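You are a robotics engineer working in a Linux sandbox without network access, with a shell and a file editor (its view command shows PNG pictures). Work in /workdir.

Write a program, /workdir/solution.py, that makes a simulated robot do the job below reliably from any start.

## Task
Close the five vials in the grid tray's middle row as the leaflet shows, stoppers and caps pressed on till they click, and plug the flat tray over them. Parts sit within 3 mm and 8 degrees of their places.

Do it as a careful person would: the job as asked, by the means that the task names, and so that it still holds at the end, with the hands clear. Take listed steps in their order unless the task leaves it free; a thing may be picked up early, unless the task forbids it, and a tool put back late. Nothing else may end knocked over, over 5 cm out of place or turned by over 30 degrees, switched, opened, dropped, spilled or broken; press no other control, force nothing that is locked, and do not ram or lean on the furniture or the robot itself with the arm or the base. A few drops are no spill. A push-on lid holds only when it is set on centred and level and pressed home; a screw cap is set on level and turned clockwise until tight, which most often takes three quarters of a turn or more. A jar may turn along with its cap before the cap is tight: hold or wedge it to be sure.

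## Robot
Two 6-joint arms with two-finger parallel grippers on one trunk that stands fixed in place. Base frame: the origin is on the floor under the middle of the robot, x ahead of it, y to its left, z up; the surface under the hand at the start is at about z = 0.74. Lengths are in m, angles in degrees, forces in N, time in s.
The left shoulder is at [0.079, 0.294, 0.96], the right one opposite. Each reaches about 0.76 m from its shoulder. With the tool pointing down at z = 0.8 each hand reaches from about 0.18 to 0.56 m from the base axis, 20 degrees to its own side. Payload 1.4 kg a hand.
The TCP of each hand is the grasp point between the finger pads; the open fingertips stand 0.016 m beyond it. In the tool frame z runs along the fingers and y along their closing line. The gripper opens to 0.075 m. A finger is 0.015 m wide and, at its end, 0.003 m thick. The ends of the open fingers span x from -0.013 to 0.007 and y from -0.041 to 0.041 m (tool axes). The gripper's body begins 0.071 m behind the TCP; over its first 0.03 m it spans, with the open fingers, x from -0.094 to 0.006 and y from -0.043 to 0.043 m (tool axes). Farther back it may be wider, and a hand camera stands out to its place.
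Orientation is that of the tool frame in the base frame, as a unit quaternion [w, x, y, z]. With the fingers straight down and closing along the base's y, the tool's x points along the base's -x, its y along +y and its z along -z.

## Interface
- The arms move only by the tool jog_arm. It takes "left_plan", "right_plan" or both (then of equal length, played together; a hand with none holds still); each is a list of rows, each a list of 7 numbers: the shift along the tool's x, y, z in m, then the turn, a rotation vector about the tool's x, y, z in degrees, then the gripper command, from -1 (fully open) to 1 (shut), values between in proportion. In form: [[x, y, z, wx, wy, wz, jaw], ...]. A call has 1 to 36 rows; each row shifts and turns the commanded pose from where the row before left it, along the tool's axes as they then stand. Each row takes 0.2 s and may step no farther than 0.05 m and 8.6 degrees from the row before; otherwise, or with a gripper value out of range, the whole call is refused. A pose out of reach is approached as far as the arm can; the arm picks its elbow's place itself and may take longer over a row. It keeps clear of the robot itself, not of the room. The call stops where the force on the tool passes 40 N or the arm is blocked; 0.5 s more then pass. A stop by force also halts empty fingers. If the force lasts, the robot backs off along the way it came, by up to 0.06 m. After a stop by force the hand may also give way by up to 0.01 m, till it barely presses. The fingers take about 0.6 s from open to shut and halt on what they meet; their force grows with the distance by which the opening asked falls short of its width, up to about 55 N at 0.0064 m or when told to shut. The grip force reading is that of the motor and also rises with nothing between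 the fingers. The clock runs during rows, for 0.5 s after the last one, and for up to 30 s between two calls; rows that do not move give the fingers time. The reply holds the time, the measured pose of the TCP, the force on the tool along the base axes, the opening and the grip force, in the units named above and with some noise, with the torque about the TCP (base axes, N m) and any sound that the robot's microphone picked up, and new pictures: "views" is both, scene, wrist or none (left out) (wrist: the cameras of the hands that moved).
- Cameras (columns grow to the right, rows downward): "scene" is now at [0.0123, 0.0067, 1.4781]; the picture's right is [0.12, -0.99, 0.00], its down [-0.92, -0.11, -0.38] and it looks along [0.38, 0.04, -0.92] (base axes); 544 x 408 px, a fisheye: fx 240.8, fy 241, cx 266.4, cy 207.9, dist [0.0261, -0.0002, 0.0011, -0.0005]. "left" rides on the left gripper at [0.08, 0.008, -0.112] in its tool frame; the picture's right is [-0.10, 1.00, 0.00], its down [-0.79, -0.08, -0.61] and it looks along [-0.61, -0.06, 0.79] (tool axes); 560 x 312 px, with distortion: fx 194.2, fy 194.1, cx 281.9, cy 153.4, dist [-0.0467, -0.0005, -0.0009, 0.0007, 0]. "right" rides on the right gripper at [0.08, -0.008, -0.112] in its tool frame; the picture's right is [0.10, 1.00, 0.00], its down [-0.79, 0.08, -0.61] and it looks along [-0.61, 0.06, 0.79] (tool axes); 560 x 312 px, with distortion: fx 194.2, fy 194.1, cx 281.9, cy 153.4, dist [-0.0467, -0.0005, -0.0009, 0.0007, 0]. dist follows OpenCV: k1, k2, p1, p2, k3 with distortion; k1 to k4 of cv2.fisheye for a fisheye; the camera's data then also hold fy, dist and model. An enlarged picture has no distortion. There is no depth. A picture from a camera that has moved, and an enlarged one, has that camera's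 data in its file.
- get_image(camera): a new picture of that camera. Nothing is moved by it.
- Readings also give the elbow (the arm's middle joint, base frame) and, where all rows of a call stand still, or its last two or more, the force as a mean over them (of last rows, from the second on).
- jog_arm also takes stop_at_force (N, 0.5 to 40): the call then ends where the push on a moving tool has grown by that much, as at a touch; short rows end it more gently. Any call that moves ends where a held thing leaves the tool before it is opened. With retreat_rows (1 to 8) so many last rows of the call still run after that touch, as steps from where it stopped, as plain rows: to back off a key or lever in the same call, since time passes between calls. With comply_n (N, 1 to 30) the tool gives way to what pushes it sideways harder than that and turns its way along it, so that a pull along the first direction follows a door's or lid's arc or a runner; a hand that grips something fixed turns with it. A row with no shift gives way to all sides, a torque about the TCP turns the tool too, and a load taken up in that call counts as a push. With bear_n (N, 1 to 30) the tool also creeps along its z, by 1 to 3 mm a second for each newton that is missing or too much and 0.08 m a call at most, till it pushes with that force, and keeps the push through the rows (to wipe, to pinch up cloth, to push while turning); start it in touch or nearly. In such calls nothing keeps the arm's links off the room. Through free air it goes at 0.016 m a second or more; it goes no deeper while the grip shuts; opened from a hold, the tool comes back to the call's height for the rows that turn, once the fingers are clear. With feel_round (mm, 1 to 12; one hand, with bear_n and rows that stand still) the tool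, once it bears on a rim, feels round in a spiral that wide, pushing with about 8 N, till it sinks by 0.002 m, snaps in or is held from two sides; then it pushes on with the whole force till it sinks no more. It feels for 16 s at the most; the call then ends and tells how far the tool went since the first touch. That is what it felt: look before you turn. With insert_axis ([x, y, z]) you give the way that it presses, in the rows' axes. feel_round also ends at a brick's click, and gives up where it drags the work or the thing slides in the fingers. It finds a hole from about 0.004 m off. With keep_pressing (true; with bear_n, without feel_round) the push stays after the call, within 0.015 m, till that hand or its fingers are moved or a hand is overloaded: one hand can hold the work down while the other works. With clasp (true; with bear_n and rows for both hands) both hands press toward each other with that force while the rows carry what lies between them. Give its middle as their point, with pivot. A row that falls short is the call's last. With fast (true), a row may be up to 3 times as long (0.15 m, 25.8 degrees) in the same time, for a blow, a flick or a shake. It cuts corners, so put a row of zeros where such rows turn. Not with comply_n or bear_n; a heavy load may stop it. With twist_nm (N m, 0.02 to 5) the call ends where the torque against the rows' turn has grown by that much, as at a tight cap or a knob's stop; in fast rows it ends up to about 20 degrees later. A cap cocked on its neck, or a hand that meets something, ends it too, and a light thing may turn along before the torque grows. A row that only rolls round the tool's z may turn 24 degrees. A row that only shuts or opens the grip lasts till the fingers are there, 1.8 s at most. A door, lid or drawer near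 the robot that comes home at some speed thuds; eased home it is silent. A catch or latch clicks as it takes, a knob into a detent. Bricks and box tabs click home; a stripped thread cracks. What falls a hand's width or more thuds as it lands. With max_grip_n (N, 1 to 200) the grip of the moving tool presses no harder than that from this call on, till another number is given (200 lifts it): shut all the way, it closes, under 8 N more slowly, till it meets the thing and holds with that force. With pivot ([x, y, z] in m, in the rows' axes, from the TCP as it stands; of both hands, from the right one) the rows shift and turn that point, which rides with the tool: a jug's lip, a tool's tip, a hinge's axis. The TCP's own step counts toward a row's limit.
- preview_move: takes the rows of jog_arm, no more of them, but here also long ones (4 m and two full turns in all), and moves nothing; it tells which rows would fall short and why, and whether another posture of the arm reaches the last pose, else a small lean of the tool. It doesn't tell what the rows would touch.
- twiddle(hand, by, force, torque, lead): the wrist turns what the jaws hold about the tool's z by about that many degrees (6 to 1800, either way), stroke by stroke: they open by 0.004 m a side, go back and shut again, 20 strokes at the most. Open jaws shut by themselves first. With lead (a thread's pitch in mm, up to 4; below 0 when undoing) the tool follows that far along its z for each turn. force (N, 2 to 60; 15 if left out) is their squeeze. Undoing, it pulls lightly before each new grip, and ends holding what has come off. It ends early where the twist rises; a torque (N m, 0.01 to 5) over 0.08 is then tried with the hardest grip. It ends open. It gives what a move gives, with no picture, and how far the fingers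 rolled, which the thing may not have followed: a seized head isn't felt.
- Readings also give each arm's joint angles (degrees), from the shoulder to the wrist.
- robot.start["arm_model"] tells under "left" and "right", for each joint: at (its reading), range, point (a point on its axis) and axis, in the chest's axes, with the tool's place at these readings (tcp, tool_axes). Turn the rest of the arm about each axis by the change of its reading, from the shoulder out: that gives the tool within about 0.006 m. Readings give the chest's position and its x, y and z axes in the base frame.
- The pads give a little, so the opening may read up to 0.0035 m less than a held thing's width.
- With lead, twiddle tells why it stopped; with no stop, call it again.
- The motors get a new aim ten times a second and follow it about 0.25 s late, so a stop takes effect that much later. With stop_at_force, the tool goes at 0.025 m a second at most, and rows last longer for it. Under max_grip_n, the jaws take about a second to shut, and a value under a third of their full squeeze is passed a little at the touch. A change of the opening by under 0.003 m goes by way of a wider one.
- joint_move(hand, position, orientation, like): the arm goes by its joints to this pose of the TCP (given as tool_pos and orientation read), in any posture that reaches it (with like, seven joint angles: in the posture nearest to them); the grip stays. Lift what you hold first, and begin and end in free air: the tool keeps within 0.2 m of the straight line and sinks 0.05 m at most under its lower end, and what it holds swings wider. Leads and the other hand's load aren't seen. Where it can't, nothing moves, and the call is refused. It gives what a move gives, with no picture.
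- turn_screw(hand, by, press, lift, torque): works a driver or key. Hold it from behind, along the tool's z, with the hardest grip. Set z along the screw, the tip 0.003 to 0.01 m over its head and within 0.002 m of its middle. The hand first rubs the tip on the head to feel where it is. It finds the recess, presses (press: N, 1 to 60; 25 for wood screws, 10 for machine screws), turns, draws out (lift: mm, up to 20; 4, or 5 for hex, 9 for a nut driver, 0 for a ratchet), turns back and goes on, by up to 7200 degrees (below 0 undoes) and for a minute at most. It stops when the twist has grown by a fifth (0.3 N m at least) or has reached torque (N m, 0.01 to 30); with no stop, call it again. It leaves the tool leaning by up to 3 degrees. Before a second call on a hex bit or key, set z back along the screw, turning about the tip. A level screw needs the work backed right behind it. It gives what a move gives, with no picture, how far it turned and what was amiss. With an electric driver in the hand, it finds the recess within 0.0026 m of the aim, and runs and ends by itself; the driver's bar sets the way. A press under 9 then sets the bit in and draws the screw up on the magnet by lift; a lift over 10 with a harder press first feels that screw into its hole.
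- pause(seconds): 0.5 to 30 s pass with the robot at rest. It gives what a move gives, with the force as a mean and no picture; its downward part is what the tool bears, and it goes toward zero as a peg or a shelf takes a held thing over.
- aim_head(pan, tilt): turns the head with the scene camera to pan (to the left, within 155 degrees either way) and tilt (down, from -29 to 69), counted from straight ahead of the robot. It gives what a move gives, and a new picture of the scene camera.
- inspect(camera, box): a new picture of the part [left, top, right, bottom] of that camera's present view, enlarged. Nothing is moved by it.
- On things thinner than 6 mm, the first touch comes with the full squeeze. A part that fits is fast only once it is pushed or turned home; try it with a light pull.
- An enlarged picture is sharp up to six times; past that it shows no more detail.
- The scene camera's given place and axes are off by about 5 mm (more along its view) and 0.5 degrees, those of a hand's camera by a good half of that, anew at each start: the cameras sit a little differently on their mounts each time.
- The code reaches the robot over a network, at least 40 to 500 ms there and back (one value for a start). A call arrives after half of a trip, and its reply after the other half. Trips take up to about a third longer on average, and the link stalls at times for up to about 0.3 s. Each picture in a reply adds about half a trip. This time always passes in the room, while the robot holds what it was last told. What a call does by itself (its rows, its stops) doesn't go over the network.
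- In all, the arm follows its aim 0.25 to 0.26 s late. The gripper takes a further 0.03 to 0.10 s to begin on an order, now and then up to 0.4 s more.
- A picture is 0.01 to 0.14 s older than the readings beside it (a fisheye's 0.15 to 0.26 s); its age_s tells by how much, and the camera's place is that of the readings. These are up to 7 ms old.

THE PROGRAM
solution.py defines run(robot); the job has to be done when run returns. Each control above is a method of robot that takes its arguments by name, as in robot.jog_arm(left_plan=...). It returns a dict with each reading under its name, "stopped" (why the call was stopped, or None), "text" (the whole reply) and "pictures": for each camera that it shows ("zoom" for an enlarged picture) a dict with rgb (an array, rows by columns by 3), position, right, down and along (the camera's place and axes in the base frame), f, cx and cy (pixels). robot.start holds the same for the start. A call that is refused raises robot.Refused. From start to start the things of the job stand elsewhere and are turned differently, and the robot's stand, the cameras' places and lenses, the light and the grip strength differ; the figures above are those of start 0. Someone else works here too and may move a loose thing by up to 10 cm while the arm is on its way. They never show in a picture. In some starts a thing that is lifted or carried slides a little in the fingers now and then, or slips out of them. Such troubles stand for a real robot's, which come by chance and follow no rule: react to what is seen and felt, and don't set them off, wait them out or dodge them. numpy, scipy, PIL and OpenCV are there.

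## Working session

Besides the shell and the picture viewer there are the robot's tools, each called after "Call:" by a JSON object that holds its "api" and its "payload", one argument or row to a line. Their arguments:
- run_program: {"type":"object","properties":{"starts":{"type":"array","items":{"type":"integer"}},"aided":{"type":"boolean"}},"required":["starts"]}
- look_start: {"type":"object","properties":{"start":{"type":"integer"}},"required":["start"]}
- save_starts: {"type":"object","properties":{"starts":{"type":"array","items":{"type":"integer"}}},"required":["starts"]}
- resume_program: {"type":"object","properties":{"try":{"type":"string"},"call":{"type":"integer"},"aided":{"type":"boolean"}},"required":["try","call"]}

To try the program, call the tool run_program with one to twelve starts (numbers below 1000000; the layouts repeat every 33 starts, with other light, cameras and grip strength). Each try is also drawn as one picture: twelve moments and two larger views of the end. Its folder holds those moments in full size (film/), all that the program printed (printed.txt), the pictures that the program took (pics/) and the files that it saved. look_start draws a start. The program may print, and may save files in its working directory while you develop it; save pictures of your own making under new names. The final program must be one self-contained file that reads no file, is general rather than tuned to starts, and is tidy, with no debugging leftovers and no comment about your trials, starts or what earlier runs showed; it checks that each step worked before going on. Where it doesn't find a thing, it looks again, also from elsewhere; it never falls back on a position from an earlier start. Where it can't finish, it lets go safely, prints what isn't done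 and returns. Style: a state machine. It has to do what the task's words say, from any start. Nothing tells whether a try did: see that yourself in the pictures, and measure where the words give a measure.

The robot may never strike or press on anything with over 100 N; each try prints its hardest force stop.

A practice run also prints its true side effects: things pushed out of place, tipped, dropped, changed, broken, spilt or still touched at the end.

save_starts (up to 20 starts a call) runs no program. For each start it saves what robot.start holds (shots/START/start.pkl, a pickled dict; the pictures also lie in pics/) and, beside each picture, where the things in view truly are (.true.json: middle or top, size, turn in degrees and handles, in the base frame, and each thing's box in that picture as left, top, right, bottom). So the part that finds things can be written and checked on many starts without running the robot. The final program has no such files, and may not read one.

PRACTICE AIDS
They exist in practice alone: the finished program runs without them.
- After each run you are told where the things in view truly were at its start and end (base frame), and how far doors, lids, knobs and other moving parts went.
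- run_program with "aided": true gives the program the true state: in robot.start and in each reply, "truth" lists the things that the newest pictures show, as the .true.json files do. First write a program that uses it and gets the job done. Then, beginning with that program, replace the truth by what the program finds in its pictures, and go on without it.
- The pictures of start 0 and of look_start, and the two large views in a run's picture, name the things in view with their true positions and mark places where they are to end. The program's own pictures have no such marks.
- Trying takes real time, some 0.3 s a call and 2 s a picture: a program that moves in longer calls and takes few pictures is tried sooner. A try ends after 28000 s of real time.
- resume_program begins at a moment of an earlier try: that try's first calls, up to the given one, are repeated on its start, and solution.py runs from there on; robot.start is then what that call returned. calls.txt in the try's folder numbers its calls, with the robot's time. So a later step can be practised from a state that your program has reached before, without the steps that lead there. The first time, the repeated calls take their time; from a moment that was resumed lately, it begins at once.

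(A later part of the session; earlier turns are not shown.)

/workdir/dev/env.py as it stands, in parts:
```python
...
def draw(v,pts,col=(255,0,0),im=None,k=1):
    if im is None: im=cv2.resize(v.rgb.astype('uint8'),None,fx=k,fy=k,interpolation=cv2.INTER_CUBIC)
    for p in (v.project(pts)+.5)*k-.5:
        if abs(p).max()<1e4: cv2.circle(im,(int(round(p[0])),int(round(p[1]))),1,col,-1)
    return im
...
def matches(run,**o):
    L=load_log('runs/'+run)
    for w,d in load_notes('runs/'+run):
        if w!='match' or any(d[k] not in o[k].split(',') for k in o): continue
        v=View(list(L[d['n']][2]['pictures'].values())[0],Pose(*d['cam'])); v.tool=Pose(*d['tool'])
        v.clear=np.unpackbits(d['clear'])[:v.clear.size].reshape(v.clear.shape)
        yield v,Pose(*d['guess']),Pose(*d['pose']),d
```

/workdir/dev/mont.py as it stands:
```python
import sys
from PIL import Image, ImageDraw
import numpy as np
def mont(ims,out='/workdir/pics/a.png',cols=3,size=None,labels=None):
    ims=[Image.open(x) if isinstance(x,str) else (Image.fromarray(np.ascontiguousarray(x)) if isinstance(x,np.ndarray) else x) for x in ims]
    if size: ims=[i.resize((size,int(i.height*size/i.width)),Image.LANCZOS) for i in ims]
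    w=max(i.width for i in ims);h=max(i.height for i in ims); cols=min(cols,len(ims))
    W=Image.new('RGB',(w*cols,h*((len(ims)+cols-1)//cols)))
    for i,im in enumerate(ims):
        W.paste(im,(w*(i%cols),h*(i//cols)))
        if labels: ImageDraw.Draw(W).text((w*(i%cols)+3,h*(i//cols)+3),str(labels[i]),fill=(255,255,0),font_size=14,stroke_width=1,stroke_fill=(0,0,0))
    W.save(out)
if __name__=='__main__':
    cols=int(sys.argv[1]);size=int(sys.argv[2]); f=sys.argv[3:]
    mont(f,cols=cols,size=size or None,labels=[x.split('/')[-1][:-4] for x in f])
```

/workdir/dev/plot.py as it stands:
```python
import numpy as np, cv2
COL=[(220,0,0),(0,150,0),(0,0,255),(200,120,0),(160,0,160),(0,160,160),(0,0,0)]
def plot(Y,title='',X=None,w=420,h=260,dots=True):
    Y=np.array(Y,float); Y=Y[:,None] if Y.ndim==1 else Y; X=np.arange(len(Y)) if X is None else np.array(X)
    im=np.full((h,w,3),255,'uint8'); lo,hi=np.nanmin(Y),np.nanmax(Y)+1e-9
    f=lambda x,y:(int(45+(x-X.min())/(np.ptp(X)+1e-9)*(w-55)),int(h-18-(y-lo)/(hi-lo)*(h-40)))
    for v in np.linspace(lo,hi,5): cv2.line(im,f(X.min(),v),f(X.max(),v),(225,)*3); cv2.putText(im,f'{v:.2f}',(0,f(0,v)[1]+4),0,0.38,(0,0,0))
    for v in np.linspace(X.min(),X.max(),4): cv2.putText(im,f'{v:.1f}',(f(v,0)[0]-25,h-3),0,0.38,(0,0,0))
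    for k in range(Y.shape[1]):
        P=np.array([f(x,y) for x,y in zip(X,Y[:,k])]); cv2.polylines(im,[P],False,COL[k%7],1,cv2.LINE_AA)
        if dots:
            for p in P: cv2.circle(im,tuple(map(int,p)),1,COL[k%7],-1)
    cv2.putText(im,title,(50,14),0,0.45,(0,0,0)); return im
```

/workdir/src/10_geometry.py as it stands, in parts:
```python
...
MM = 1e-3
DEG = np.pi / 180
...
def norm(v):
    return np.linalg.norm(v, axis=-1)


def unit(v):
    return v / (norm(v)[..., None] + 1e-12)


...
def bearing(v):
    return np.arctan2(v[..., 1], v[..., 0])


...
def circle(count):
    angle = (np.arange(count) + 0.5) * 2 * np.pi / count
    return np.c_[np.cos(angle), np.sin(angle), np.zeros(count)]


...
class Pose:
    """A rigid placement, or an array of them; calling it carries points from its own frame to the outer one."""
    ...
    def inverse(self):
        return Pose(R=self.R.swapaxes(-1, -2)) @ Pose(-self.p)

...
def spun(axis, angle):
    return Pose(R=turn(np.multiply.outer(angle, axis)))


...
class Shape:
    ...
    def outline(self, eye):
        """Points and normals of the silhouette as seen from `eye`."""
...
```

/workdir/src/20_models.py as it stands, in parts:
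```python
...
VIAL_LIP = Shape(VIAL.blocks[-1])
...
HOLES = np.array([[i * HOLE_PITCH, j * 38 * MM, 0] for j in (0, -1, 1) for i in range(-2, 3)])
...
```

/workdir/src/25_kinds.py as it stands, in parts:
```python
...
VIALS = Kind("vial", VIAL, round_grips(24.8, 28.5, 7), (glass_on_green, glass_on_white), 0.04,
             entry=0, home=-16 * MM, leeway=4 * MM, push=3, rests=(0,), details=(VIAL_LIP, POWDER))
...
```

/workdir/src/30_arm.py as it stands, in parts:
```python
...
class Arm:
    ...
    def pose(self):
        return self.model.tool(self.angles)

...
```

```bash
cd /workdir; sed -n '165,262p' runs/018_start16/printed.txt | grep -v -e SURVEY -e seen -e CHOOSE -e resting | cut -c1-420 | head -60
```

```text
   plan left seat 3 cost 1.6 part [589.  211.6 740. ] tilt 0 slant 48 [-7.3  0.  21.6] [ -4.  48.  11. -12. -19.  19.] [-28.  65. -38.  22.  24. -24.]
#410 t=558 PICK stopper [2 1 1 1 2]
    #420 held [ 0.1 -0.2  0.6] [ 0.   0.3 -0. ] tilt 0.6 0.88 70
#421 t=578 CARRY stopper [2 1 1 1 2]
    #423 tray [-0.2 -0.8 -1. ] [0.1 0.1 0.1] tilt 0.1 0.81 211
#423 t=584 FIT stopper [2 1 1 1 2]
    #425 tray [ 0.1 -0.4  0.2] [0. 0. 0.] tilt 0.1 0.82 249
    #426 held [ 0.1 -0.1 -0.1] [-0.  -0.8  0. ] tilt 0.5 0.94 74
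    lower (0.2 0.3 13.8|0) (-1.5 2.2 10.7|-0) (-1.2 1.0 11.0|1) (0.1 0.4 9.6|1) (0.6 0.7 9.1|5) P(1.2 1.5 7.5|11) (1.4 1.7 7.1|12) P(3.2 1.2 4.0|12) (3.7 -1.7 0.0|8) (4.5 -1.9 -0.1|8) P(3.9 -0.7 -2.5|11) (3.1 -0.7 -2.8|12) P(3.2 -0.1 -5.0|18) (3.2 -0.2 -5.2|17) P(1.7 0.9 -8.6|22) turn 4.1 w 17.5
    #446 tray [-1.6  1.   0.9] [-1.   1.1 -2.3] tilt 1.5 0.13 41
    #447 held [-1.   0.   0.6] [-0.8  8.  -0.2] tilt 4.6 0.73 60
#450 t=610 PRESS stopper [2 1 1 1 2]
    lower turn 0.0 w 3.4
#458 t=620 CHECK stopper [2 1 1 1 2]
    #459 tray [-6.5 -2.2  2.2] [-0.3  0.   2.5] tilt 1.8 0.13 28
check: the hand's camera does not find the grid tray
#459 t=620 RECOVER stopper [2 1 1 1 2]
   plan left seat 3 cost 2.0 part [718.6 250.2 740. ] tilt 0 slant 50 [-7.5  0.  21.3] [ -7.  71. -35.   6.  12. -10.] [-28.  64. -33.  17.  25. -23.]
#467 t=628 PICK stopper [2 1 1 1 2]
    #479 held [0.1 0.3 1.1] [-0.1  1.2 -0.1] tilt 1.6 0.99 80
#480 t=650 CARRY stopper [2 1 1 1 2]
    #482 tray [-0.6 -0.9 -0.8] [0.1 0.  0.2] tilt 0.1 0.84 229
#482 t=655 FIT stopper [2 1 1 1 2]
    #484 tray [ 0.5  0.  -0.1] [-0.1  0.1 -0.1] tilt 0.1 0.82 253
    #485 held [ 0.   0.  -0.1] [-0.   0.1 -0. ] tilt 0.8 0.98 79
    lower (0.8 0.2 14.3|0) (0.4 -0.2 14.0|1) (1.5 -1.0 14.0|3) (2.6 0.4 13.9|5) (2.4 -0.6 14.0|4) (2.3 -0.6 13.8|4) (2.7 -0.5 13.2|6) (2.7 -0.8 13.1|6) (2.9 -0.5 12.9|8) (2.6 -1.1 12.7|9) (2.8 0.2 12.2|8) (2.4 -0.8 12.2|10) (3.2 -0.2 11.8|9) (1.6 -0.6 11.7|9) (1.7 -0.2 11.1|11) (1.9 -0.0 10.5|9) (2.1 -0.5 10.3|12) (2.2 -0.8 9.9|12) P(2.5 0.9 7.7|17) (2.1 -0.1 7.3|17) P(3.9 0.1 5.5|22) (4.2 -0.4 4.7|21) W(5.4 -0.3 5.0
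    #516 tray [ 5.3  0.4 -1.7] [-1.4  1.6 -4.7] tilt 2.2 0.17 53
fit: the hand's camera does not find the grid tray
#516 t=688 RECOVER stopper [2 1 1 1 2]
    lower (-0.1 0.2 12.4|3) (-0.4 -0.1 11.4|3) (-1.3 -0.0 7.3|3) (-0.7 0.6 5.5|3) (0.4 0.2 3.4|4) (0.1 0.1 3.1|3) P(-2.4 1.0 -1.7|6) (-0.8 0.2 -2.2|10) P(-0.2 -0.7 -4.3|16) (0.7 0.2 -4.8|15) turn 1.0 w 17.6
   plan left seat 3 cost 2.0 part [442.1 -43.7 740. ] tilt 0 slant 42 [-6.8  0.  22.2] [-48.  46.   9.   0.  24. -28.] [-24.  65. -39.  24.   6.  -7.]
#540 t=718 PICK stopper [2 1 1 1 2]
    #553 held [0.8 0.1 2. ] [ 0.  -0.1  0. ] tilt 0.4 1.0 79
#554 t=743 CARRY stopper [2 1 1 1 2]
    #556 tray [ 0.5  1.4 -0.8] [0.  0.2 0.2] tilt 0.2 0.85 240
#556 t=748 FIT stopper [2 1 1 1 2]
    #558 tray [ 0.2 -0.2 -0.1] [ 0.1 -0.1  0. ] tilt 0.1 0.88 267
    #559 held [ 0.1 -0.1 -0. ] [ 0.1  0.3 -0. ] tilt 0.9 0.95 74
    lower (0.7 -0.4 13.7|5) (1.2 -0.7 13.6|6) (1.9 0.5 13.9|6) (2.5 -0.5 13.7|8) (3.7 -0.4 14.0|8) (4.9 -0.9 14.1|8) (5.0 -0.1 14.0|7) (4.7 -0.6 13.6|8) (4.1 -0.1 13.5|9) (4.0 -0.1 13.4|10) (3.6 -0.5 13.1|10) (3.7 -0.6 12.9|11) (2.9 -0.6 12.6|9) (3.0 -0.6 12.4|11) (3.4 -0.5 12.2|12) (2.9 -0.3 11.5|12) (2.2 0.4 10.0|11) (2.0 0.6 9.7|12) P(1.0 0.4 6.9|19) (2.6 0.1 6.4|19) P(4.5 -0.0 3.8|20) (5.2 -0.5 3.2|21) P(6.3 -0.2
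    #589 tray [-0.3  0.4  1.5] [-1.1  0.5 -0.8] tilt 1.2 0.23 74
fit: the hand's camera does not find the grid tray
#589 t=776 RECOVER stopper [2 1 1 1 2]
    lower (-1.2 -0.2 13.2|3) (-1.2 0.1 9.8|2) (-1.0 -0.2 7.8|3) (-0.3 0.7 5.7|4) (0.0 0.5 4.0|4) (0.4 -0.3 1.9|3) (1.2 -0.5 1.3|3) P(0.8 -0.8 -1.1|4) (0.1 -1.0 -1.7|8) P(0.8 0.4 -2.6|10) turn 0.7 w 17.7
   plan left seat 3 cost 2.2 part [433.  -43.8 740. ] tilt 0 slant 45 [-7.   0.  21.9] [-41.  43.  21. -16.  -8.   8.] [-27.  68. -45.  29.  23. -24.]
#613 t=807 PICK stopper [2 1 1 1 2]
    #625 held [0.2 0.1 0.1] [-0.3 -0.2  0. ] tilt 0.2 0.99 78
#626 t=830 CARRY stopper [2 1 1 1 2]
    #628 tray [ 1.8  2.  -0.2] [0.1 0.  0.5] tilt 0.1 0.8 222
#628 t=835 FIT stopper [2 1 1 1 2]
    #630 tray [ 0.1 -0.2 -0.4] [-0.1 -0.  -0. ] tilt 0.1 0.83 255
    #631 held [ 0.1  0.  -0. ] [-0.   0.3 -0. ] tilt 1.3 0.95 75
    lower (1.0 -0.1 14.2|1) (1.0 -0.4 14.2|1) (1.3 -0.4 13.5|2) (1.3 -0.3 13.4|4) (1.8 -0.2 12.9|6) (1.6 -0.4 12.6|5) (1.5 -0.3 12.6|6) (1.7 0.2 12.2|7) (1.9 0.3 11.9|8) (2.1 0.2 11.5|9) (1.9 -0.0 11.3|11) (2.2 0.2 10.8|12) (2.2 -0.1 10.5|13) (3.1 0.6 10.1|13) (2.9 0.4 9.9|14) P(2.8 0.4 8.1|17) (3.3 -0.1 7.6|18) P(4.0 -0.0 5.6|22) (4.7 -0.4 5.4|20) W(8.2 -1.3 6.1|19) W(9.0 -2.2 6.2|18) turn 7.6 w 17.6
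    #659 tray [ 6.6 -0.9 -0.5] [ 0.1  0.6 -1.9] tilt 0.6 0.16 51
    #660 held [-0.5  0.1  1.7] [-0.5  5.3 -0.3] tilt 2.7 0.76 62
    #663 tray [-8.7  2.2  2.8] [ 0.  -0.2  0.9] tilt 1.2 0.11 30
    #664 held [ 0.4  0.1 -0.6] [ 0.5 -5.2  0.3] tilt 6.3 0.66 52
    lower (0.5 -0.6 14.3|7) (0.7 -0.9 14.0|6) (3.5 -1.1 13.4|6) (4.6 -0.1 12.6|7) (4.8 -0.3 12.4|8) (4.2 -0.6 12.1|7) (4.0 -0.8 11.7|7) (3.0 -0.9 11.6|8) (3.5 -0.6 11.1|9) (3.1 -0.6 10.9|10) (2.6 -0.7 10.4|9) (2.9 -0.4 9.8|11) P(2.1 0.3 8.2|15) (2.6 -0.2 8.1|17) P(3.0 0.1 5.2|20) (2.5 0.8 4.3|22) P(2.6 1.4 -0.2|24) (1.9 1.2 -2.2|25) (1.5 0.9 -3.1|25) P(2.9 0.1 -8.0|26) turn 7.3 w 17.8
    #691 tray [ 0.8  1.4 -0.4] [ 0.4 -0.4  0.8] tilt 0.4 0.15 47
fit: the hand's camera does not find the grid tray
#691 t=895 RECOVER stopper [2 1 1 1 2]
```

```bash
cd /workdir && sed -n '25,66p' runs/018_start7/printed.txt | grep -v -e SURVEY -e seen -e CHOOSE  | cut -c1-330 | head -24; echo ...; sed -n '215,270p' runs/018_start7/printed.txt | grep -v -e SURVEY -e seen -e CHOOSE  | cut -c1-520
```

```text
    #51 tray [-0.1  0.7  0.1] [0.  0.1 0. ] tilt 0.1 0.92 268
    #52 held [-2.9  0.7 -1.3] [ 2.   4.5 -0.3] tilt 5.7 0.34 97
    lower (-0.7 -0.6 19.8|1) (-0.6 -0.5 18.0|1) (0.0 -0.1 15.9|1) (0.3 -0.4 14.6|2) (-0.0 -0.1 12.0|1) (0.7 -0.2 10.2|2) (0.5 0.0 8.9|3) (0.6 0.1 7.8|3) (0.4 0.2 6.9|7) P(0.3 -0.0 5.8|11) (0.3 0.4 5.5|14) P(-0.2 0.7 4.4|18) turn 0.6 w 23.2
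    #66 tray [-0.4  2.2 -3.3] [0.1 0.4 0.2] tilt 0.5 0.92 258
    #67 held [-0.  -0.3 -0.2] [ 0.2  0.2 -0. ] tilt 0.4 0.48 133
    #70 tray [ 1.9 -0.1  4.4] [-0.  -0.6  0.2] tilt 0.1 0.91 256
    #71 held [-0.2  0.2  0.1] [ 0.1  0.3 -0. ] tilt 1.5 0.36 98
    lower (-2.7 0.1 19.8|-1) (-3.2 -0.0 19.1|-2) (-0.1 0.6 20.3|0) (1.0 0.6 19.4|3) (1.0 0.4 16.9|3) (-0.4 0.2 14.3|2) (-0.2 0.5 12.8|2) (0.5 -0.1 10.7|2) (0.8 0.0 9.2|2) (1.2 0.1 8.0|3) (0.7 0.2 6.0|6) (0.8 -0.1 5.6|9) P(0.4 -1.3 4.4|10) (0.4 0.1 4.1|15) P(-0.2 0.8 2.9|20) turn 0.8 w 23.1
    #90 tray [-1.9  0.9 -4.9] [0.1 0.6 0. ] tilt 0.5 0.92 261
    #91 held [0.2 0.  0. ] [ 0.1  0.2 -0. ] tilt 0.1 0.47 131
    #94 tray [ 1.2 -2.8  5.4] [-0.1 -0.5 -0.3] tilt 0.1 0.91 252
    #95 held [-0.1  0.1  0.1] [-0.1  0.3 -0. ] tilt 1.2 0.46 130
    lower (-0.1 0.1 21.7|-1) (-1.4 -0.1 20.3|-1) (-1.3 -0.4 19.8|-0) (-0.7 -0.6 19.5|2) (-0.2 -0.1 17.9|3) (0.1 -0.4 15.6|1) (0.4 0.1 13.5|3) (-0.1 -0.1 11.6|2) (0.1 0.1 9.1|2) (1.0 -0.4 7.5|3) (0.4 0.1 5.9|3) (0.4 -0.0 5.5|7) P(-0.0 0.2 4.1|12) (-0.1 0.3 3.8|13) P(-0.4 1.2 2.6|18) turn 0.2 w 23.1
    #113 tray [-1.2  1.9 -5.1] [0.1 0.5 0.1] tilt 0.6 0.91 258
    #114 held [ 0.2 -0.6 -0.1] [-0.1 -0.5  0. ] tilt 0.2 0.4 110
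    #117 tray [ 1.3 -1.5  4.8] [-0.1 -0.6 -0. ] tilt 0.1 0.91 259
    #118 held [-1.8  0.1 -0.2] [ 0.7  1.9 -0.1] tilt 2.8 0.37 104
    lower (0.5 0.2 23.4|0) (0.3 -0.2 22.3|1) (0.1 0.3 20.7|1) (0.1 -0.1 19.4|3) (-0.6 -0.1 17.2|3) (0.4 -0.2 16.9|3) P(-2.9 -0.1 10.6|2) (-1.9 -0.0 8.9|1) (-2.6 0.3 7.1|2) (-1.2 0.4 6.1|4) (0.5 -0.3 5.4|6) P(0.0 -0.3 4.3|14) (0.2 0.1 4.0|14) turn 0.8 w 23.1
    #138 tray [-0.8  0.8 -3.8] [ 0.1  0.3 -0. ] tilt 0.3 0.93 262
    #139 held [-0.4 -1.1  0.1] [-0.4 -0.4  0. ] tilt 0.3 0.36 96
    #142 tray [ 0.9 -0.6  3.6] [-0.1 -0.3  0. ] tilt 0.1 0.92 259
    #143 held [-1.6  0.  -0.4] [ 0.7  1.7 -0.1] tilt 2.7 0.39 108
    lower (0.0 -0.2 22.3|1) (-0.4 -0.2 20.3|3) (0.5 -0.0 18.7|2) (-0.4 -0.4 16.5|3) (-0.1 0.4 15.0|2) (-0.4 0.3 13.3|2) (-0.2 -0.6 10.5|2) (0.2 0.4 8.9|3) (0.4 0.5 7.1|2) (0.4 -0.1 6.1|6) P(0.2 -0.6 5.1|10) P(-0.2 -0.6 4.0|16) turn 0.2 w 23.1
    #162 tray [-1.4  0.4 -3.9] [ 0.2  0.5 -0. ] tilt 0.5 0.91 258
...
    lower (0.4 0.1 12.6|-1) (0.8 1.2 12.4|0) (-0.6 -0.3 9.0|-1) (-0.6 -0.3 8.5|-1) P(0.7 -1.8 7.0|6) (0.7 -1.6 6.6|5) P(0.0 -0.3 5.8|8) W(0.2 0.0 2.5|7) (0.1 0.1 1.8|9) P(-0.1 -0.5 0.7|13) (0.3 -0.8 0.3|16) P(0.2 -1.3 -1.0|19) turn 0.6 w 17.9
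    #646 tray [-0.8  2.1 -3.8] [0.4 0.3 0.2] tilt 0.4 0.87 199
    #647 held [-0.   0.2  0.1] [ 0.2  0.1 -0. ] tilt 1.1 0.93 66
#650 t=809 PRESS stopper [1 1 2 1 1]
    lower (-0.5 -0.6 9.1|1) (-0.1 -0.4 7.0|1) (0.4 -0.3 6.0|2) (0.6 0.0 4.5|4) (0.1 0.4 3.6|5 snap) turn 0.1 w 3.1
#660 t=820 CHECK stopper [1 1 2 1 1]
    #661 tray [ 2.4 -0.1  5.2] [-0.4 -0.4  0.1] tilt 0.3 0.88 226
    #662  [ 1.1 -2.6 -2.1] [0.8 0.4 0. ] tilt 0.6 0.99 78
   plan left seat 1 cost 0.4 part [439.6 294.8 740. ] tilt 0 slant 25 [-5.2  0.  23.3] [  5.  36.  20.  26. -23.  73.] [-27.  57. -32.  46. -17.  43.]
#670 t=828 PICK stopper [1 1 2 2 1]
    #672 resting [-0.9 -2.6 -2.8] [ 0.2  0.1 -0. ] tilt 0.2 0.9 102
    #676 resting [-0.  1.  0.] [0.1 0.1 0. ] tilt 0.4 0.88 102
    #681 held [0.4 0.  0.2] [-0.4 -0.2  0. ] tilt 0.1 0.78 56
#682 t=849 CARRY stopper [1 1 2 2 1]
    #684 tray [-1.3 -1.6 -1.3] [-0.3  0.  -0.2] tilt 0.3 0.89 159
#684 t=854 FIT stopper [1 1 2 2 1]
    #686 tray [ 0.1 -0.1 -0.2] [-0.1 -0.1  0.1] tilt 0.4 0.87 163
    #687 held [-0.   0.3  0.1] [ 0.4  0.1 -0. ] tilt 0.7 0.93 66
    lower (0.4 0.4 14.3|3) (0.0 -0.2 12.3|3) (-0.6 -1.0 9.2|2) (-0.4 -0.6 7.4|2) (-0.0 0.4 7.0|5) P(-0.2 -0.2 5.5|14) (0.2 -0.5 5.2|14) P(0.2 -0.9 4.1|18) (0.4 -0.7 3.6|19) P(2.9 0.4 0.3|20) turn 1.0 w 17.6
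    #700 tray [-0.9  1.9 -3.7] [ 0.5  0.5 -0. ] tilt 0.4 0.82 152
    #701 held [-0.9  1.3 -0.6] [ 8.6  2.4 -0.5] tilt 8.3 0.52 40
#704 t=874 PRESS stopper [1 1 2 2 1]
    lower (1.5 1.8 8.9|2) (2.2 1.8 8.2|2) (3.6 1.8 6.8|3) (4.3 1.3 4.9|2) (4.1 0.6 3.5|4) (3.6 0.8 2.7|4) P(4.1 -0.0 1.1|6) (3.8 -0.2 0.6|7) P(3.6 -0.5 -1.6|9) (3.7 -0.5 -1.9|13) P(3.7 0.4 -3.5|14) (5.0 0.3 -4.5|15) P(5.4 0.2 -7.3|16) (5.6 -0.3 -8.1|18) P(5.1 -0.4 -9.8|23) (4.7 -0.1 -10.2|23) P(3.8 -0.9 -13.4|24) turn 8.3 w 3.4
    lower (-1.4 0.1 7.3|1) (-0.4 0.2 6.4|2) (-0.1 0.5 4.8|3) (-0.0 0.3 3.4|3) (0.1 -0.3 0.9|4) (-0.5 -0.7 -1.9|1) (-0.1 0.3 -3.0|3) (0.9 0.8 -3.7|5) P(2.6 0.5 -4.8|9) (3.2 0.8 -5.5|11) P(2.7 1.3 -6.6|13) (2.6 1.5 -7.0|16) P(2.1 1.0 -8.5|21) (2.0 0.7 -8.9|22) P(0.4 -1.5 -11.5|26) (0.3 -1.7 -13.6|26) turn 2.9 w 3.0
    lower (0.5 -0.4 10.6|0) (0.1 -0.2 9.6|1) (-0.1 1.0 8.3|1) (0.8 0.6 7.8|3) (0.1 -0.3 5.2|2) (0.3 0.2 4.7|3) P(-2.4 -2.0 -1.9|2) (-1.4 -0.8 -3.9|3) (0.0 0.1 -4.2|5) P(0.4 -0.5 -5.6|8) (0.9 -0.5 -6.0|11) P(0.8 -0.1 -7.5|16) (1.0 -0.3 -7.9|18) P(1.0 -0.5 -8.8|22) P(0.3 -1.5 -11.9|27) (-0.1 -1.4 -13.4|27) turn 2.5 w 2.8
press: the stopper does not click
#775 t=946 RECOVER stopper [1 1 2 2 1]
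   plan right seat 0 cost 0.6 part [295.2 231.3 740. ] tilt 0 slant 35 [-6.1  0.  22.8] [ 62.  63. -29.  26.  14. -18.] [ 29.  52. -19.  27.  14. -18.]
#784 t=956 PICK stopper [1 1 2 2 1]
    #787 resting [-3.8  6.8  4.2] [-0.1  0.2 -0. ] tilt 0.2 0.99 116
    #791 resting [ 0.1  0.4 -0. ] [-0.   0.1  0. ] tilt 0.3 0.97 116
    #796 held [-0.3  0.1  0.3] [ 0.4  0.  -0. ] tilt 0.4 0.96 74
#797 t=984 CARRY stopper [1 1 2 2 1]
    #799 tray [ 0.  -1.1 -1. ] [0.  0.1 0. ] tilt 0.1 0.83 244
#799 t=990 FIT stopper [1 1 2 2 1]
    #801 tray [-0.1  0.5  0.1] [ 0.1 -0.   0. ] tilt 0.2 0.83 227
    #802 held [ 0.  -0.2 -0. ] [-0.1  0.1  0. ] tilt 0.8 1.0 77
    lower (-0.1 0.6 13.7|2) (-0.0 -0.2 10.5|2) (0.9 -0.5 10.3|2) (0.7 -0.3 8.6|3) (1.3 -0.4 7.9|8) P(0.6 -0.3 6.5|12) (1.5 0.1 6.1|13) P(1.9 -0.6 4.9|16) (1.5 -1.1 4.3|16) P(4.4 -2.1 2.7|19) (6.8 -1.1 1.7|19) turn 3.3 w 17.8
    #817 tray [-3.7  0.  -5. ] [-0.8  0.5  0.2] tilt 0.9 0.8 225
    #818 held [-0.1  0.4  2. ] [-1.7  1.   0.1] tilt 1.0 0.47 36
    #821 tray [2.8 1.5 6.3] [ 0.7 -0.6 -0. ] tilt 0.1 0.8 220
    #822 held [-0.9 -1.6 -2.3] [-5.8  3.4  0.4] tilt 7.1 0.4 32
    lower (0.1 -0.5 13.7|-2) (1.0 -0.8 13.9|0) (0.6 -0.7 12.4|2) (-0.5 -0.3 9.7|0) (-0.1 0.2 9.2|2) P(0.1 -0.8 7.6|7) (0.6 -0.8 7.1|6) P(0.9 -0.9 5.7|12) (1.9 -0.9 5.3|11) W(4.6 -0.9 3.6|8) (4.7 -1.3 3.2|9) P(4.4 -1.6 2.2|13) P(3.2 -1.8 0.3|19) turn 2.8 w 17.8
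    #841 tray [-1.3 -5.1  4.5] [ 1.   1.6 -0.3] tilt 1.9 0.24 65
    #842 held [0.1 0.2 0.6] [ 0.6 -0.4 -0. ] tilt 2.8 0.5 38
    #845 tray [2.2 2.8 5.8] [ 0.7 -0.7  0.2] tilt 0.1 0.79 217
    #846 held [-1.2 -2.  -2.7] [-7.9  4.7  0.6] tilt 9.8 0.59 47
    lower (0.3 -0.3 15.6|-1) (0.5 -0.6 14.6|-0) (0.1 -1.0 14.1|1) (-0.1 -0.4 12.7|2) (0.9 0.0 12.5|3) (-0.3 0.2 9.4|3) (0.3 -0.2 7.8|3) (0.9 -0.4 7.5|4) P(2.8 0.8 6.3|8) (2.4 -0.4 6.0|9) P(3.6 0.6 4.5|13) (2.9 -1.3 4.1|14) P(3.9 -1.6 2.6|16) (4.8 -2.6 0.4|13) (5.4 -2.2 0.2|11) P(4.5 -2.3 -1.9|14) (3.6 -1.6 -2.4|15) P(1.7 -0.8 -6.0|20) (2.1 -0.9 -6.3|21) turn 5.9 w 17.9
    #871 tray [-3.1 -4.1 -0.3] [-1.4  0.2 -0.5] tilt 1.4 0.26 77
fit: the hand's camera does not find the grid tray
```

```bash
cd /workdir/dev && cat > t15.py <<'E'
"""t15.py RUN n,n,..: held pictures with the vial predicted from the last tray sighting"""
from env import *
ims=[];lab=[]
for run,ns in zip(sys.argv[1::2],sys.argv[2::2]):
  ns=[int(a) for a in ns.split(',')]
  for v,g,p,d in matches(run):
    if d['fn']=='sight_tray': tray=p
    elif d['n'] in ns:
        h=tray(HOLES[:5]); s=norm(h-p.p).argmin(); V=tray@Pose(HOLES[s]+Z*VIALS.home)
        im=draw(v,V(VIAL_LIP.outline(V.inverse(v.pose.p))[0])); draw(v,V(circle(40)*6.4*MM+Z*48*MM),(0,255,255),im)
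        F=spun(Z,bearing(V.p-v.pose.p)).R
        ims.append(im); lab.append(f"{d['n']} {(p.p-V(Z*48*MM))@F*1e3} el {np.arcsin(unit(v.pose.p-p.p)[2])/DEG:.0f}")
mont(ims,cols=int(os.environ.get('C',3)),size=int(os.environ.get('S',620)),labels=lab)
E
python3 t15.py 018_start1 432,446,468,489,513,536,636,652,675
```

```text
(no output)
```

View /workdir/pics/a.png

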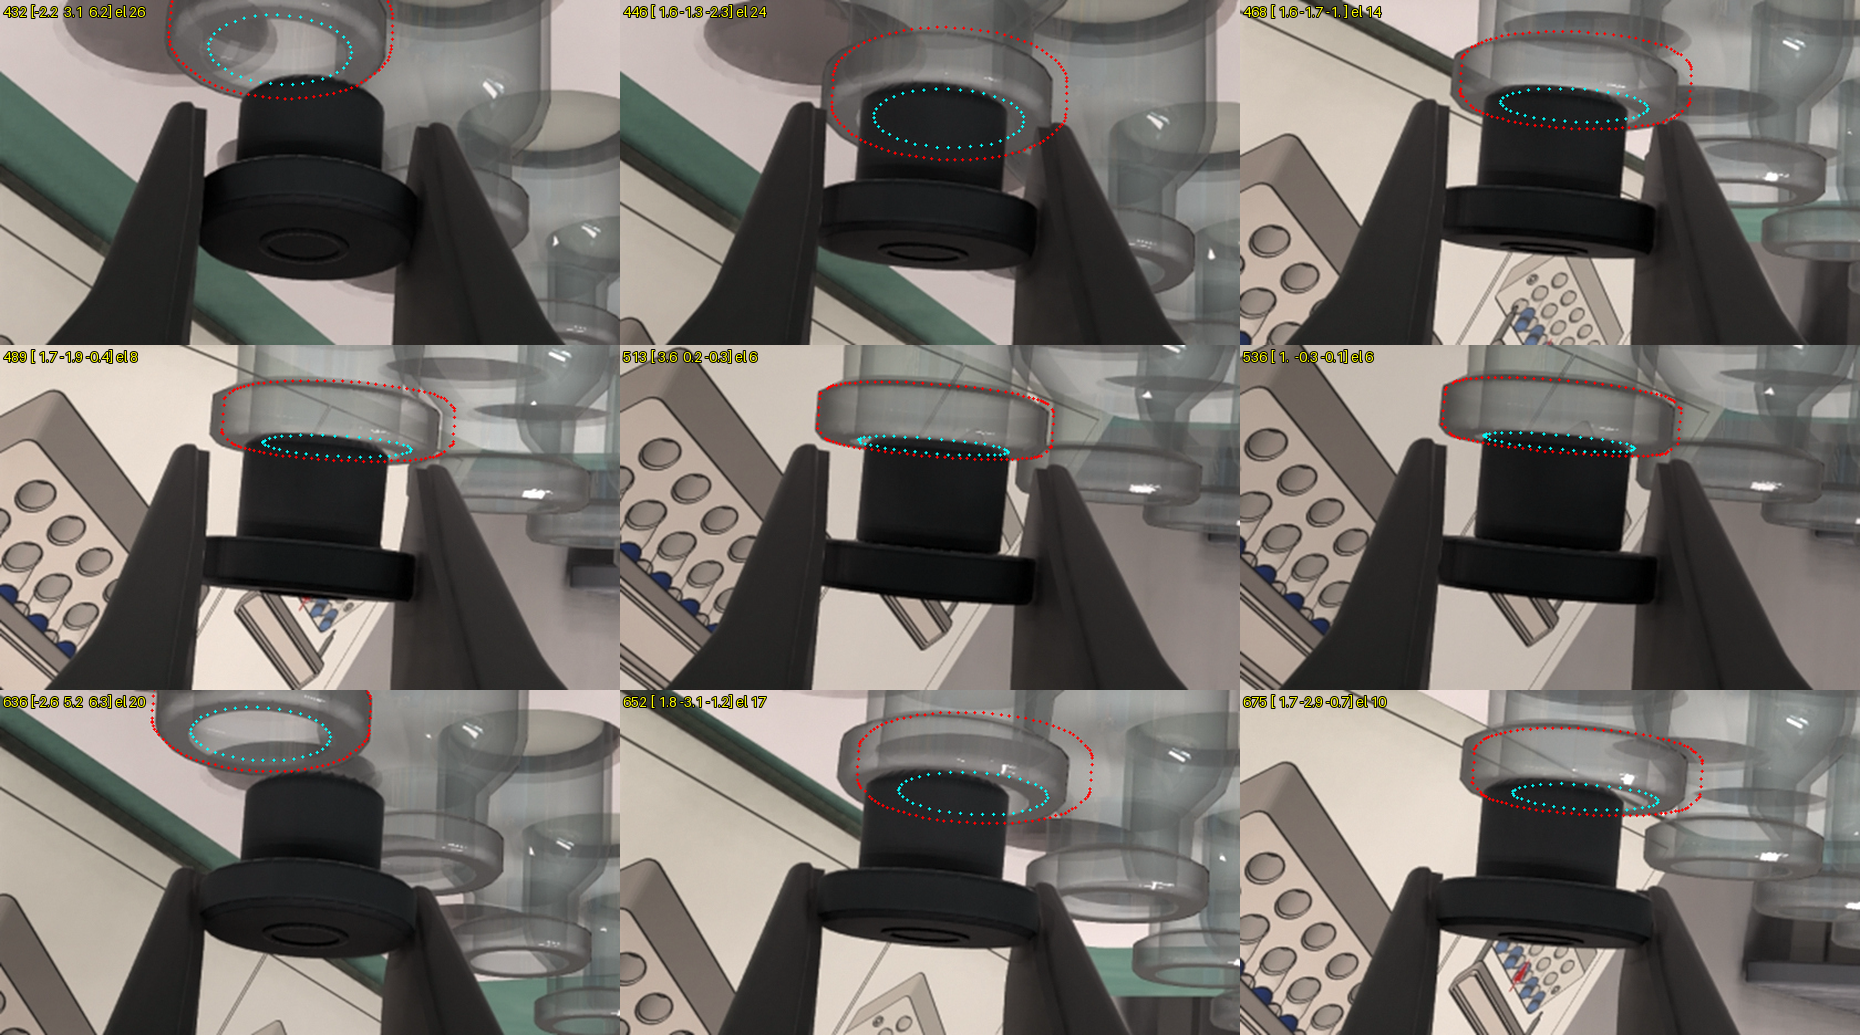

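```bash
cd /workdir && sed -n '236,262p' runs/018_start5/printed.txt | grep -v -e SURVEY -e seen -e CHOOSE -e resting | cut -c1-520; echo ...;  sed -n '286,316p' runs/018_start5/printed.txt | grep -v -e SURVEY -e seen -e CHOOSE -e resting | cut -c1-520 | tail -16; echo ....; sed -n '254,282p' runs/018_start1/printed.txt | grep -e lower -e '!!' -e '^#' | cut -c1-520
```

```text
    #614 tray [-0.1 -0.8 -0.6] [0.1 0.3 0.2] tilt 0.3 0.75 170
#614 t=797 FIT cap [2 2 2 2 2]
    #616 tray [ 0.1  0.1 -0.3] [ 0.1 -0.  -0.1] tilt 0.3 0.78 172
    #617 held [-0.1 -0.  -0.2] [ 0. -0. -0.] tilt 0.8 0.99 86
    lower (-0.5 1.0 14.2|2) (-0.7 0.3 13.3|1) (-0.1 -0.2 11.3|2) (0.1 0.3 9.6|4) (1.0 0.1 9.0|4) P(1.0 0.4 7.4|12) (0.7 0.3 7.0|11) P(0.4 1.5 3.9|12) (-0.4 1.8 3.0|15) P(0.1 2.1 -1.5|14) (-0.4 1.9 -2.5|21) (-0.8 1.4 -3.2|18) P(-1.0 1.5 -5.0|23) (-1.3 1.7 -6.3|24) (-0.6 1.8 -8.2|25) (-0.8 2.2 -9.0|26) turn 2.6 w 25.0
    #637 tray [-2.4 -0.8 -5.7] [-0.6  0.5  0.3] tilt 0.8 0.74 145
    #638 held [0.2 4.3 4.1] [12.9 -0.1 -1.3] tilt 13.3 0.42 36
    #641 tray [0.9 3.  6.8] [ 0.3 -0.4  0.2] tilt 0.3 0.73 146
    #642 held [0.1 4.4 4.1] [12.5 -0.  -1. ] tilt 12.1 0.41 35
    lower (-0.4 1.0 15.2|0) (0.3 0.3 14.8|2) (0.1 -0.5 13.5|0) (0.2 -0.7 12.5|3) (0.2 -1.0 11.0|2) (-0.1 -0.0 7.8|2) (-0.2 0.5 7.2|6) P(-0.6 0.6 6.3|11) P(-0.7 0.9 5.0|15) (0.2 0.9 4.4|16) P(1.2 0.3 0.1|15) (1.2 0.3 -2.7|13) (2.9 -0.4 -3.6|16) P(1.6 0.9 -9.4|9) (1.0 0.6 -10.5|14) (1.0 0.2 -11.7|17) (1.0 -0.1 -12.3|19) turn 0.9 w 24.5
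    #665 tray [ 0.5 -4.3 -5.1] [-0.2 -0.1 -0.6] tilt 0.3 0.75 145
    #666 held [-0.4  1.1  1.8] [-1.  -0.   0.1] tilt 0.9 0.2 16
    #668 !! pop None
    #669 tray [2.1 0.9 4.9] [ 0.2 -0.   0. ] tilt 0.2 0.74 150
    #670 held [-0.8  1.2  1.9] [-1.1  0.   0.1] tilt 0.5 0.17 14
    lower (-1.1 0.4 16.2|1) (-1.2 2.4 11.5|0) (-1.1 0.6 11.2|-0) P(-0.8 1.4 8.6|2 snap) turn 0.6 w 24.5
    #678 tray [-1.5  1.6 -1.4] [0.  0.  0.1] tilt 0.2 0.66 133
    #679 held [-0.7  1.1  1.7] [-0.9  0.   0.1] tilt 1.9 0.18 15
#682 t=854 CHECK cap [2 2 2 2 2]
    #683 tray [0.7 0.2 2.5] [ 0.3 -0.  -0. ] tilt 0.3 0.8 182
    #684  [0. 0. 0.] [0. 0. 0.] tilt 0.3 0.0 0
   plan left seat 3 cost 0.1 part [ 298.5 -103.8  740. ] tilt 0 slant 20 [-4.1  0.  20.8] [-59.  46.   1.  22.  -8.  16.] [-23.  43.  -9.  46. -19.  65.]
#693 t=864 PICK cap [3 2 2 2 2]
...
    #788 held [-0.3  1.   0.4] [ 8.5  1.1 -0.8] tilt 8.3 0.8 73
    #791 tray [ 3.7 -2.   6.8] [-0.5 -0.6  0.1] tilt 0.5 0.75 137
    #792 held [-0.   0.6  0.1] [ 3.5  0.4 -0.3] tilt 3.6 1.0 94
    lower (0.4 0.3 15.5|0) (-0.6 -0.5 13.4|1) (-0.1 0.1 12.9|0) (0.2 0.1 11.4|2) (0.6 0.5 10.9|3) P(1.4 0.5 8.8|7) (2.3 0.5 8.4|9) P(2.3 0.5 7.5|11) W(3.0 0.5 7.0|16) W(2.9 0.6 7.5|12) turn 1.8 w 24.4
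    #809 tray [-0.9  0.2 -1.6] [ 0.3 -0.1 -0. ] tilt 0.2 0.74 137
    #810 held [-0.   0.2  0.1] [ 0.4  0.  -0. ] tilt 1.4 0.98 92
    #813 tray [ 1.2 -1.2  2.9] [-0.3 -0.3 -0. ] tilt 0.5 0.76 139
    #814 held [ 0.  -0.  -0.1] [-0.3 -0.1  0. ] tilt 0.8 0.99 93
    lower (0.0 -0.3 16.1|1) (0.1 -0.3 15.3|1) (0.4 0.6 14.7|2) (0.7 0.3 13.3|3) (0.2 -0.0 11.5|3) (-0.4 0.4 9.6|2) (-0.3 0.9 8.3|9) (0.2 0.7 8.0|8) P(0.7 -0.0 6.4|14) (0.8 0.1 6.2|17) P(0.5 0.3 5.3|21) P(0.4 -0.1 3.6|25) (0.3 -0.1 2.9|25) P(-0.2 -1.9 -1.3|26 snap) turn 1.1 w 24.5
    #833 tray [-3.9  3.1 -6.8] [ 1.7  0.5 -0.6] tilt 1.3 0.65 121
    #834 held [-0.   1.   0.5] [ 7.7  1.1 -0.6] tilt 6.4 0.94 89
#837 t=1030 CHECK cap [3 2 2 3 2]
    #838 tray [ 4.  -2.6  6.3] [-2.   0.3  1. ] tilt 1.0 0.69 122
    #839  [-1.   2.5  4.5] [0.8 6.8 0. ] tilt 7.5 0.24 36
   plan left seat 2 cost 0.2 part [280.4  -5.5 740. ] tilt 0 slant 20 [-4.1  0.  20.8] [-52.  34.  23.  24. -19.  63.] [-28.  47. -15.  47. -19.  59.]
#848 t=1041 PICK cap [3 3 2 3 2]
....
    #762 !! pop None
#764 t=920 CHECK stopper [1 1 1 1 2]
#766 t=920 SURVEY stopper [2 1 1 1 2]
#775 t=929 CHOOSE stopper [2 1 1 1 2]
#775 t=929 PICK stopper [2 1 1 1 2]
#786 t=949 CARRY stopper [2 1 1 1 2]
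#788 t=953 FIT stopper [2 1 1 1 2]
    lower (0.6 0.6 13.0|1) (-0.2 0.5 12.3|2) (-0.4 -1.2 9.9|2) (-0.7 -1.0 8.1|2) (0.4 0.2 7.1|3) (0.8 0.6 6.8|6) P(2.1 -0.9 5.1|12) (2.6 -0.9 4.6|12) P(2.4 -0.7 2.7|15) (3.6 -1.4 1.6|15) (2.2 -0.2 -3.1|10) (4.3 1.7 -3.6|11) P(4.7 2.2 -5.5|15 snap) turn 3.9 w 17.8
    #808 !! pop None
#810 t=972 CHECK stopper [2 1 1 1 2]
#812 t=972 SURVEY stopper [2 1 1 2 2]
#821 t=983 CHOOSE stopper [2 1 1 2 2]
```

```bash
cd /workdir/dev && python3 - <<'E'
from env import *
ims=[];lab=[]
for run,ns in (('018_start7',(46,47,52,67,701,818)),):
    for v,g,p,d in matches(run):
        if d['n'] in ns or (d['fn']=='sight_held' and d['n']<50): ims.append(draw(v,d['pts'])); lab.append(f"{run[-2:]} {d['n']} {d['who']} {d['share']:.2f}")
for v,g,p,d in matches('018_start5',kind='cap'):
    if d['fn']=='check' or (d['fn']=='sight_held' and 640<d['n']<700): ims.append(draw(v,d['pts'])); lab.append(f"5 {d['n']} {d['fn']} {d['share']:.2f}")
mont(ims[:16],cols=4,size=460,labels=lab)
E
```

```text
(no output)
```

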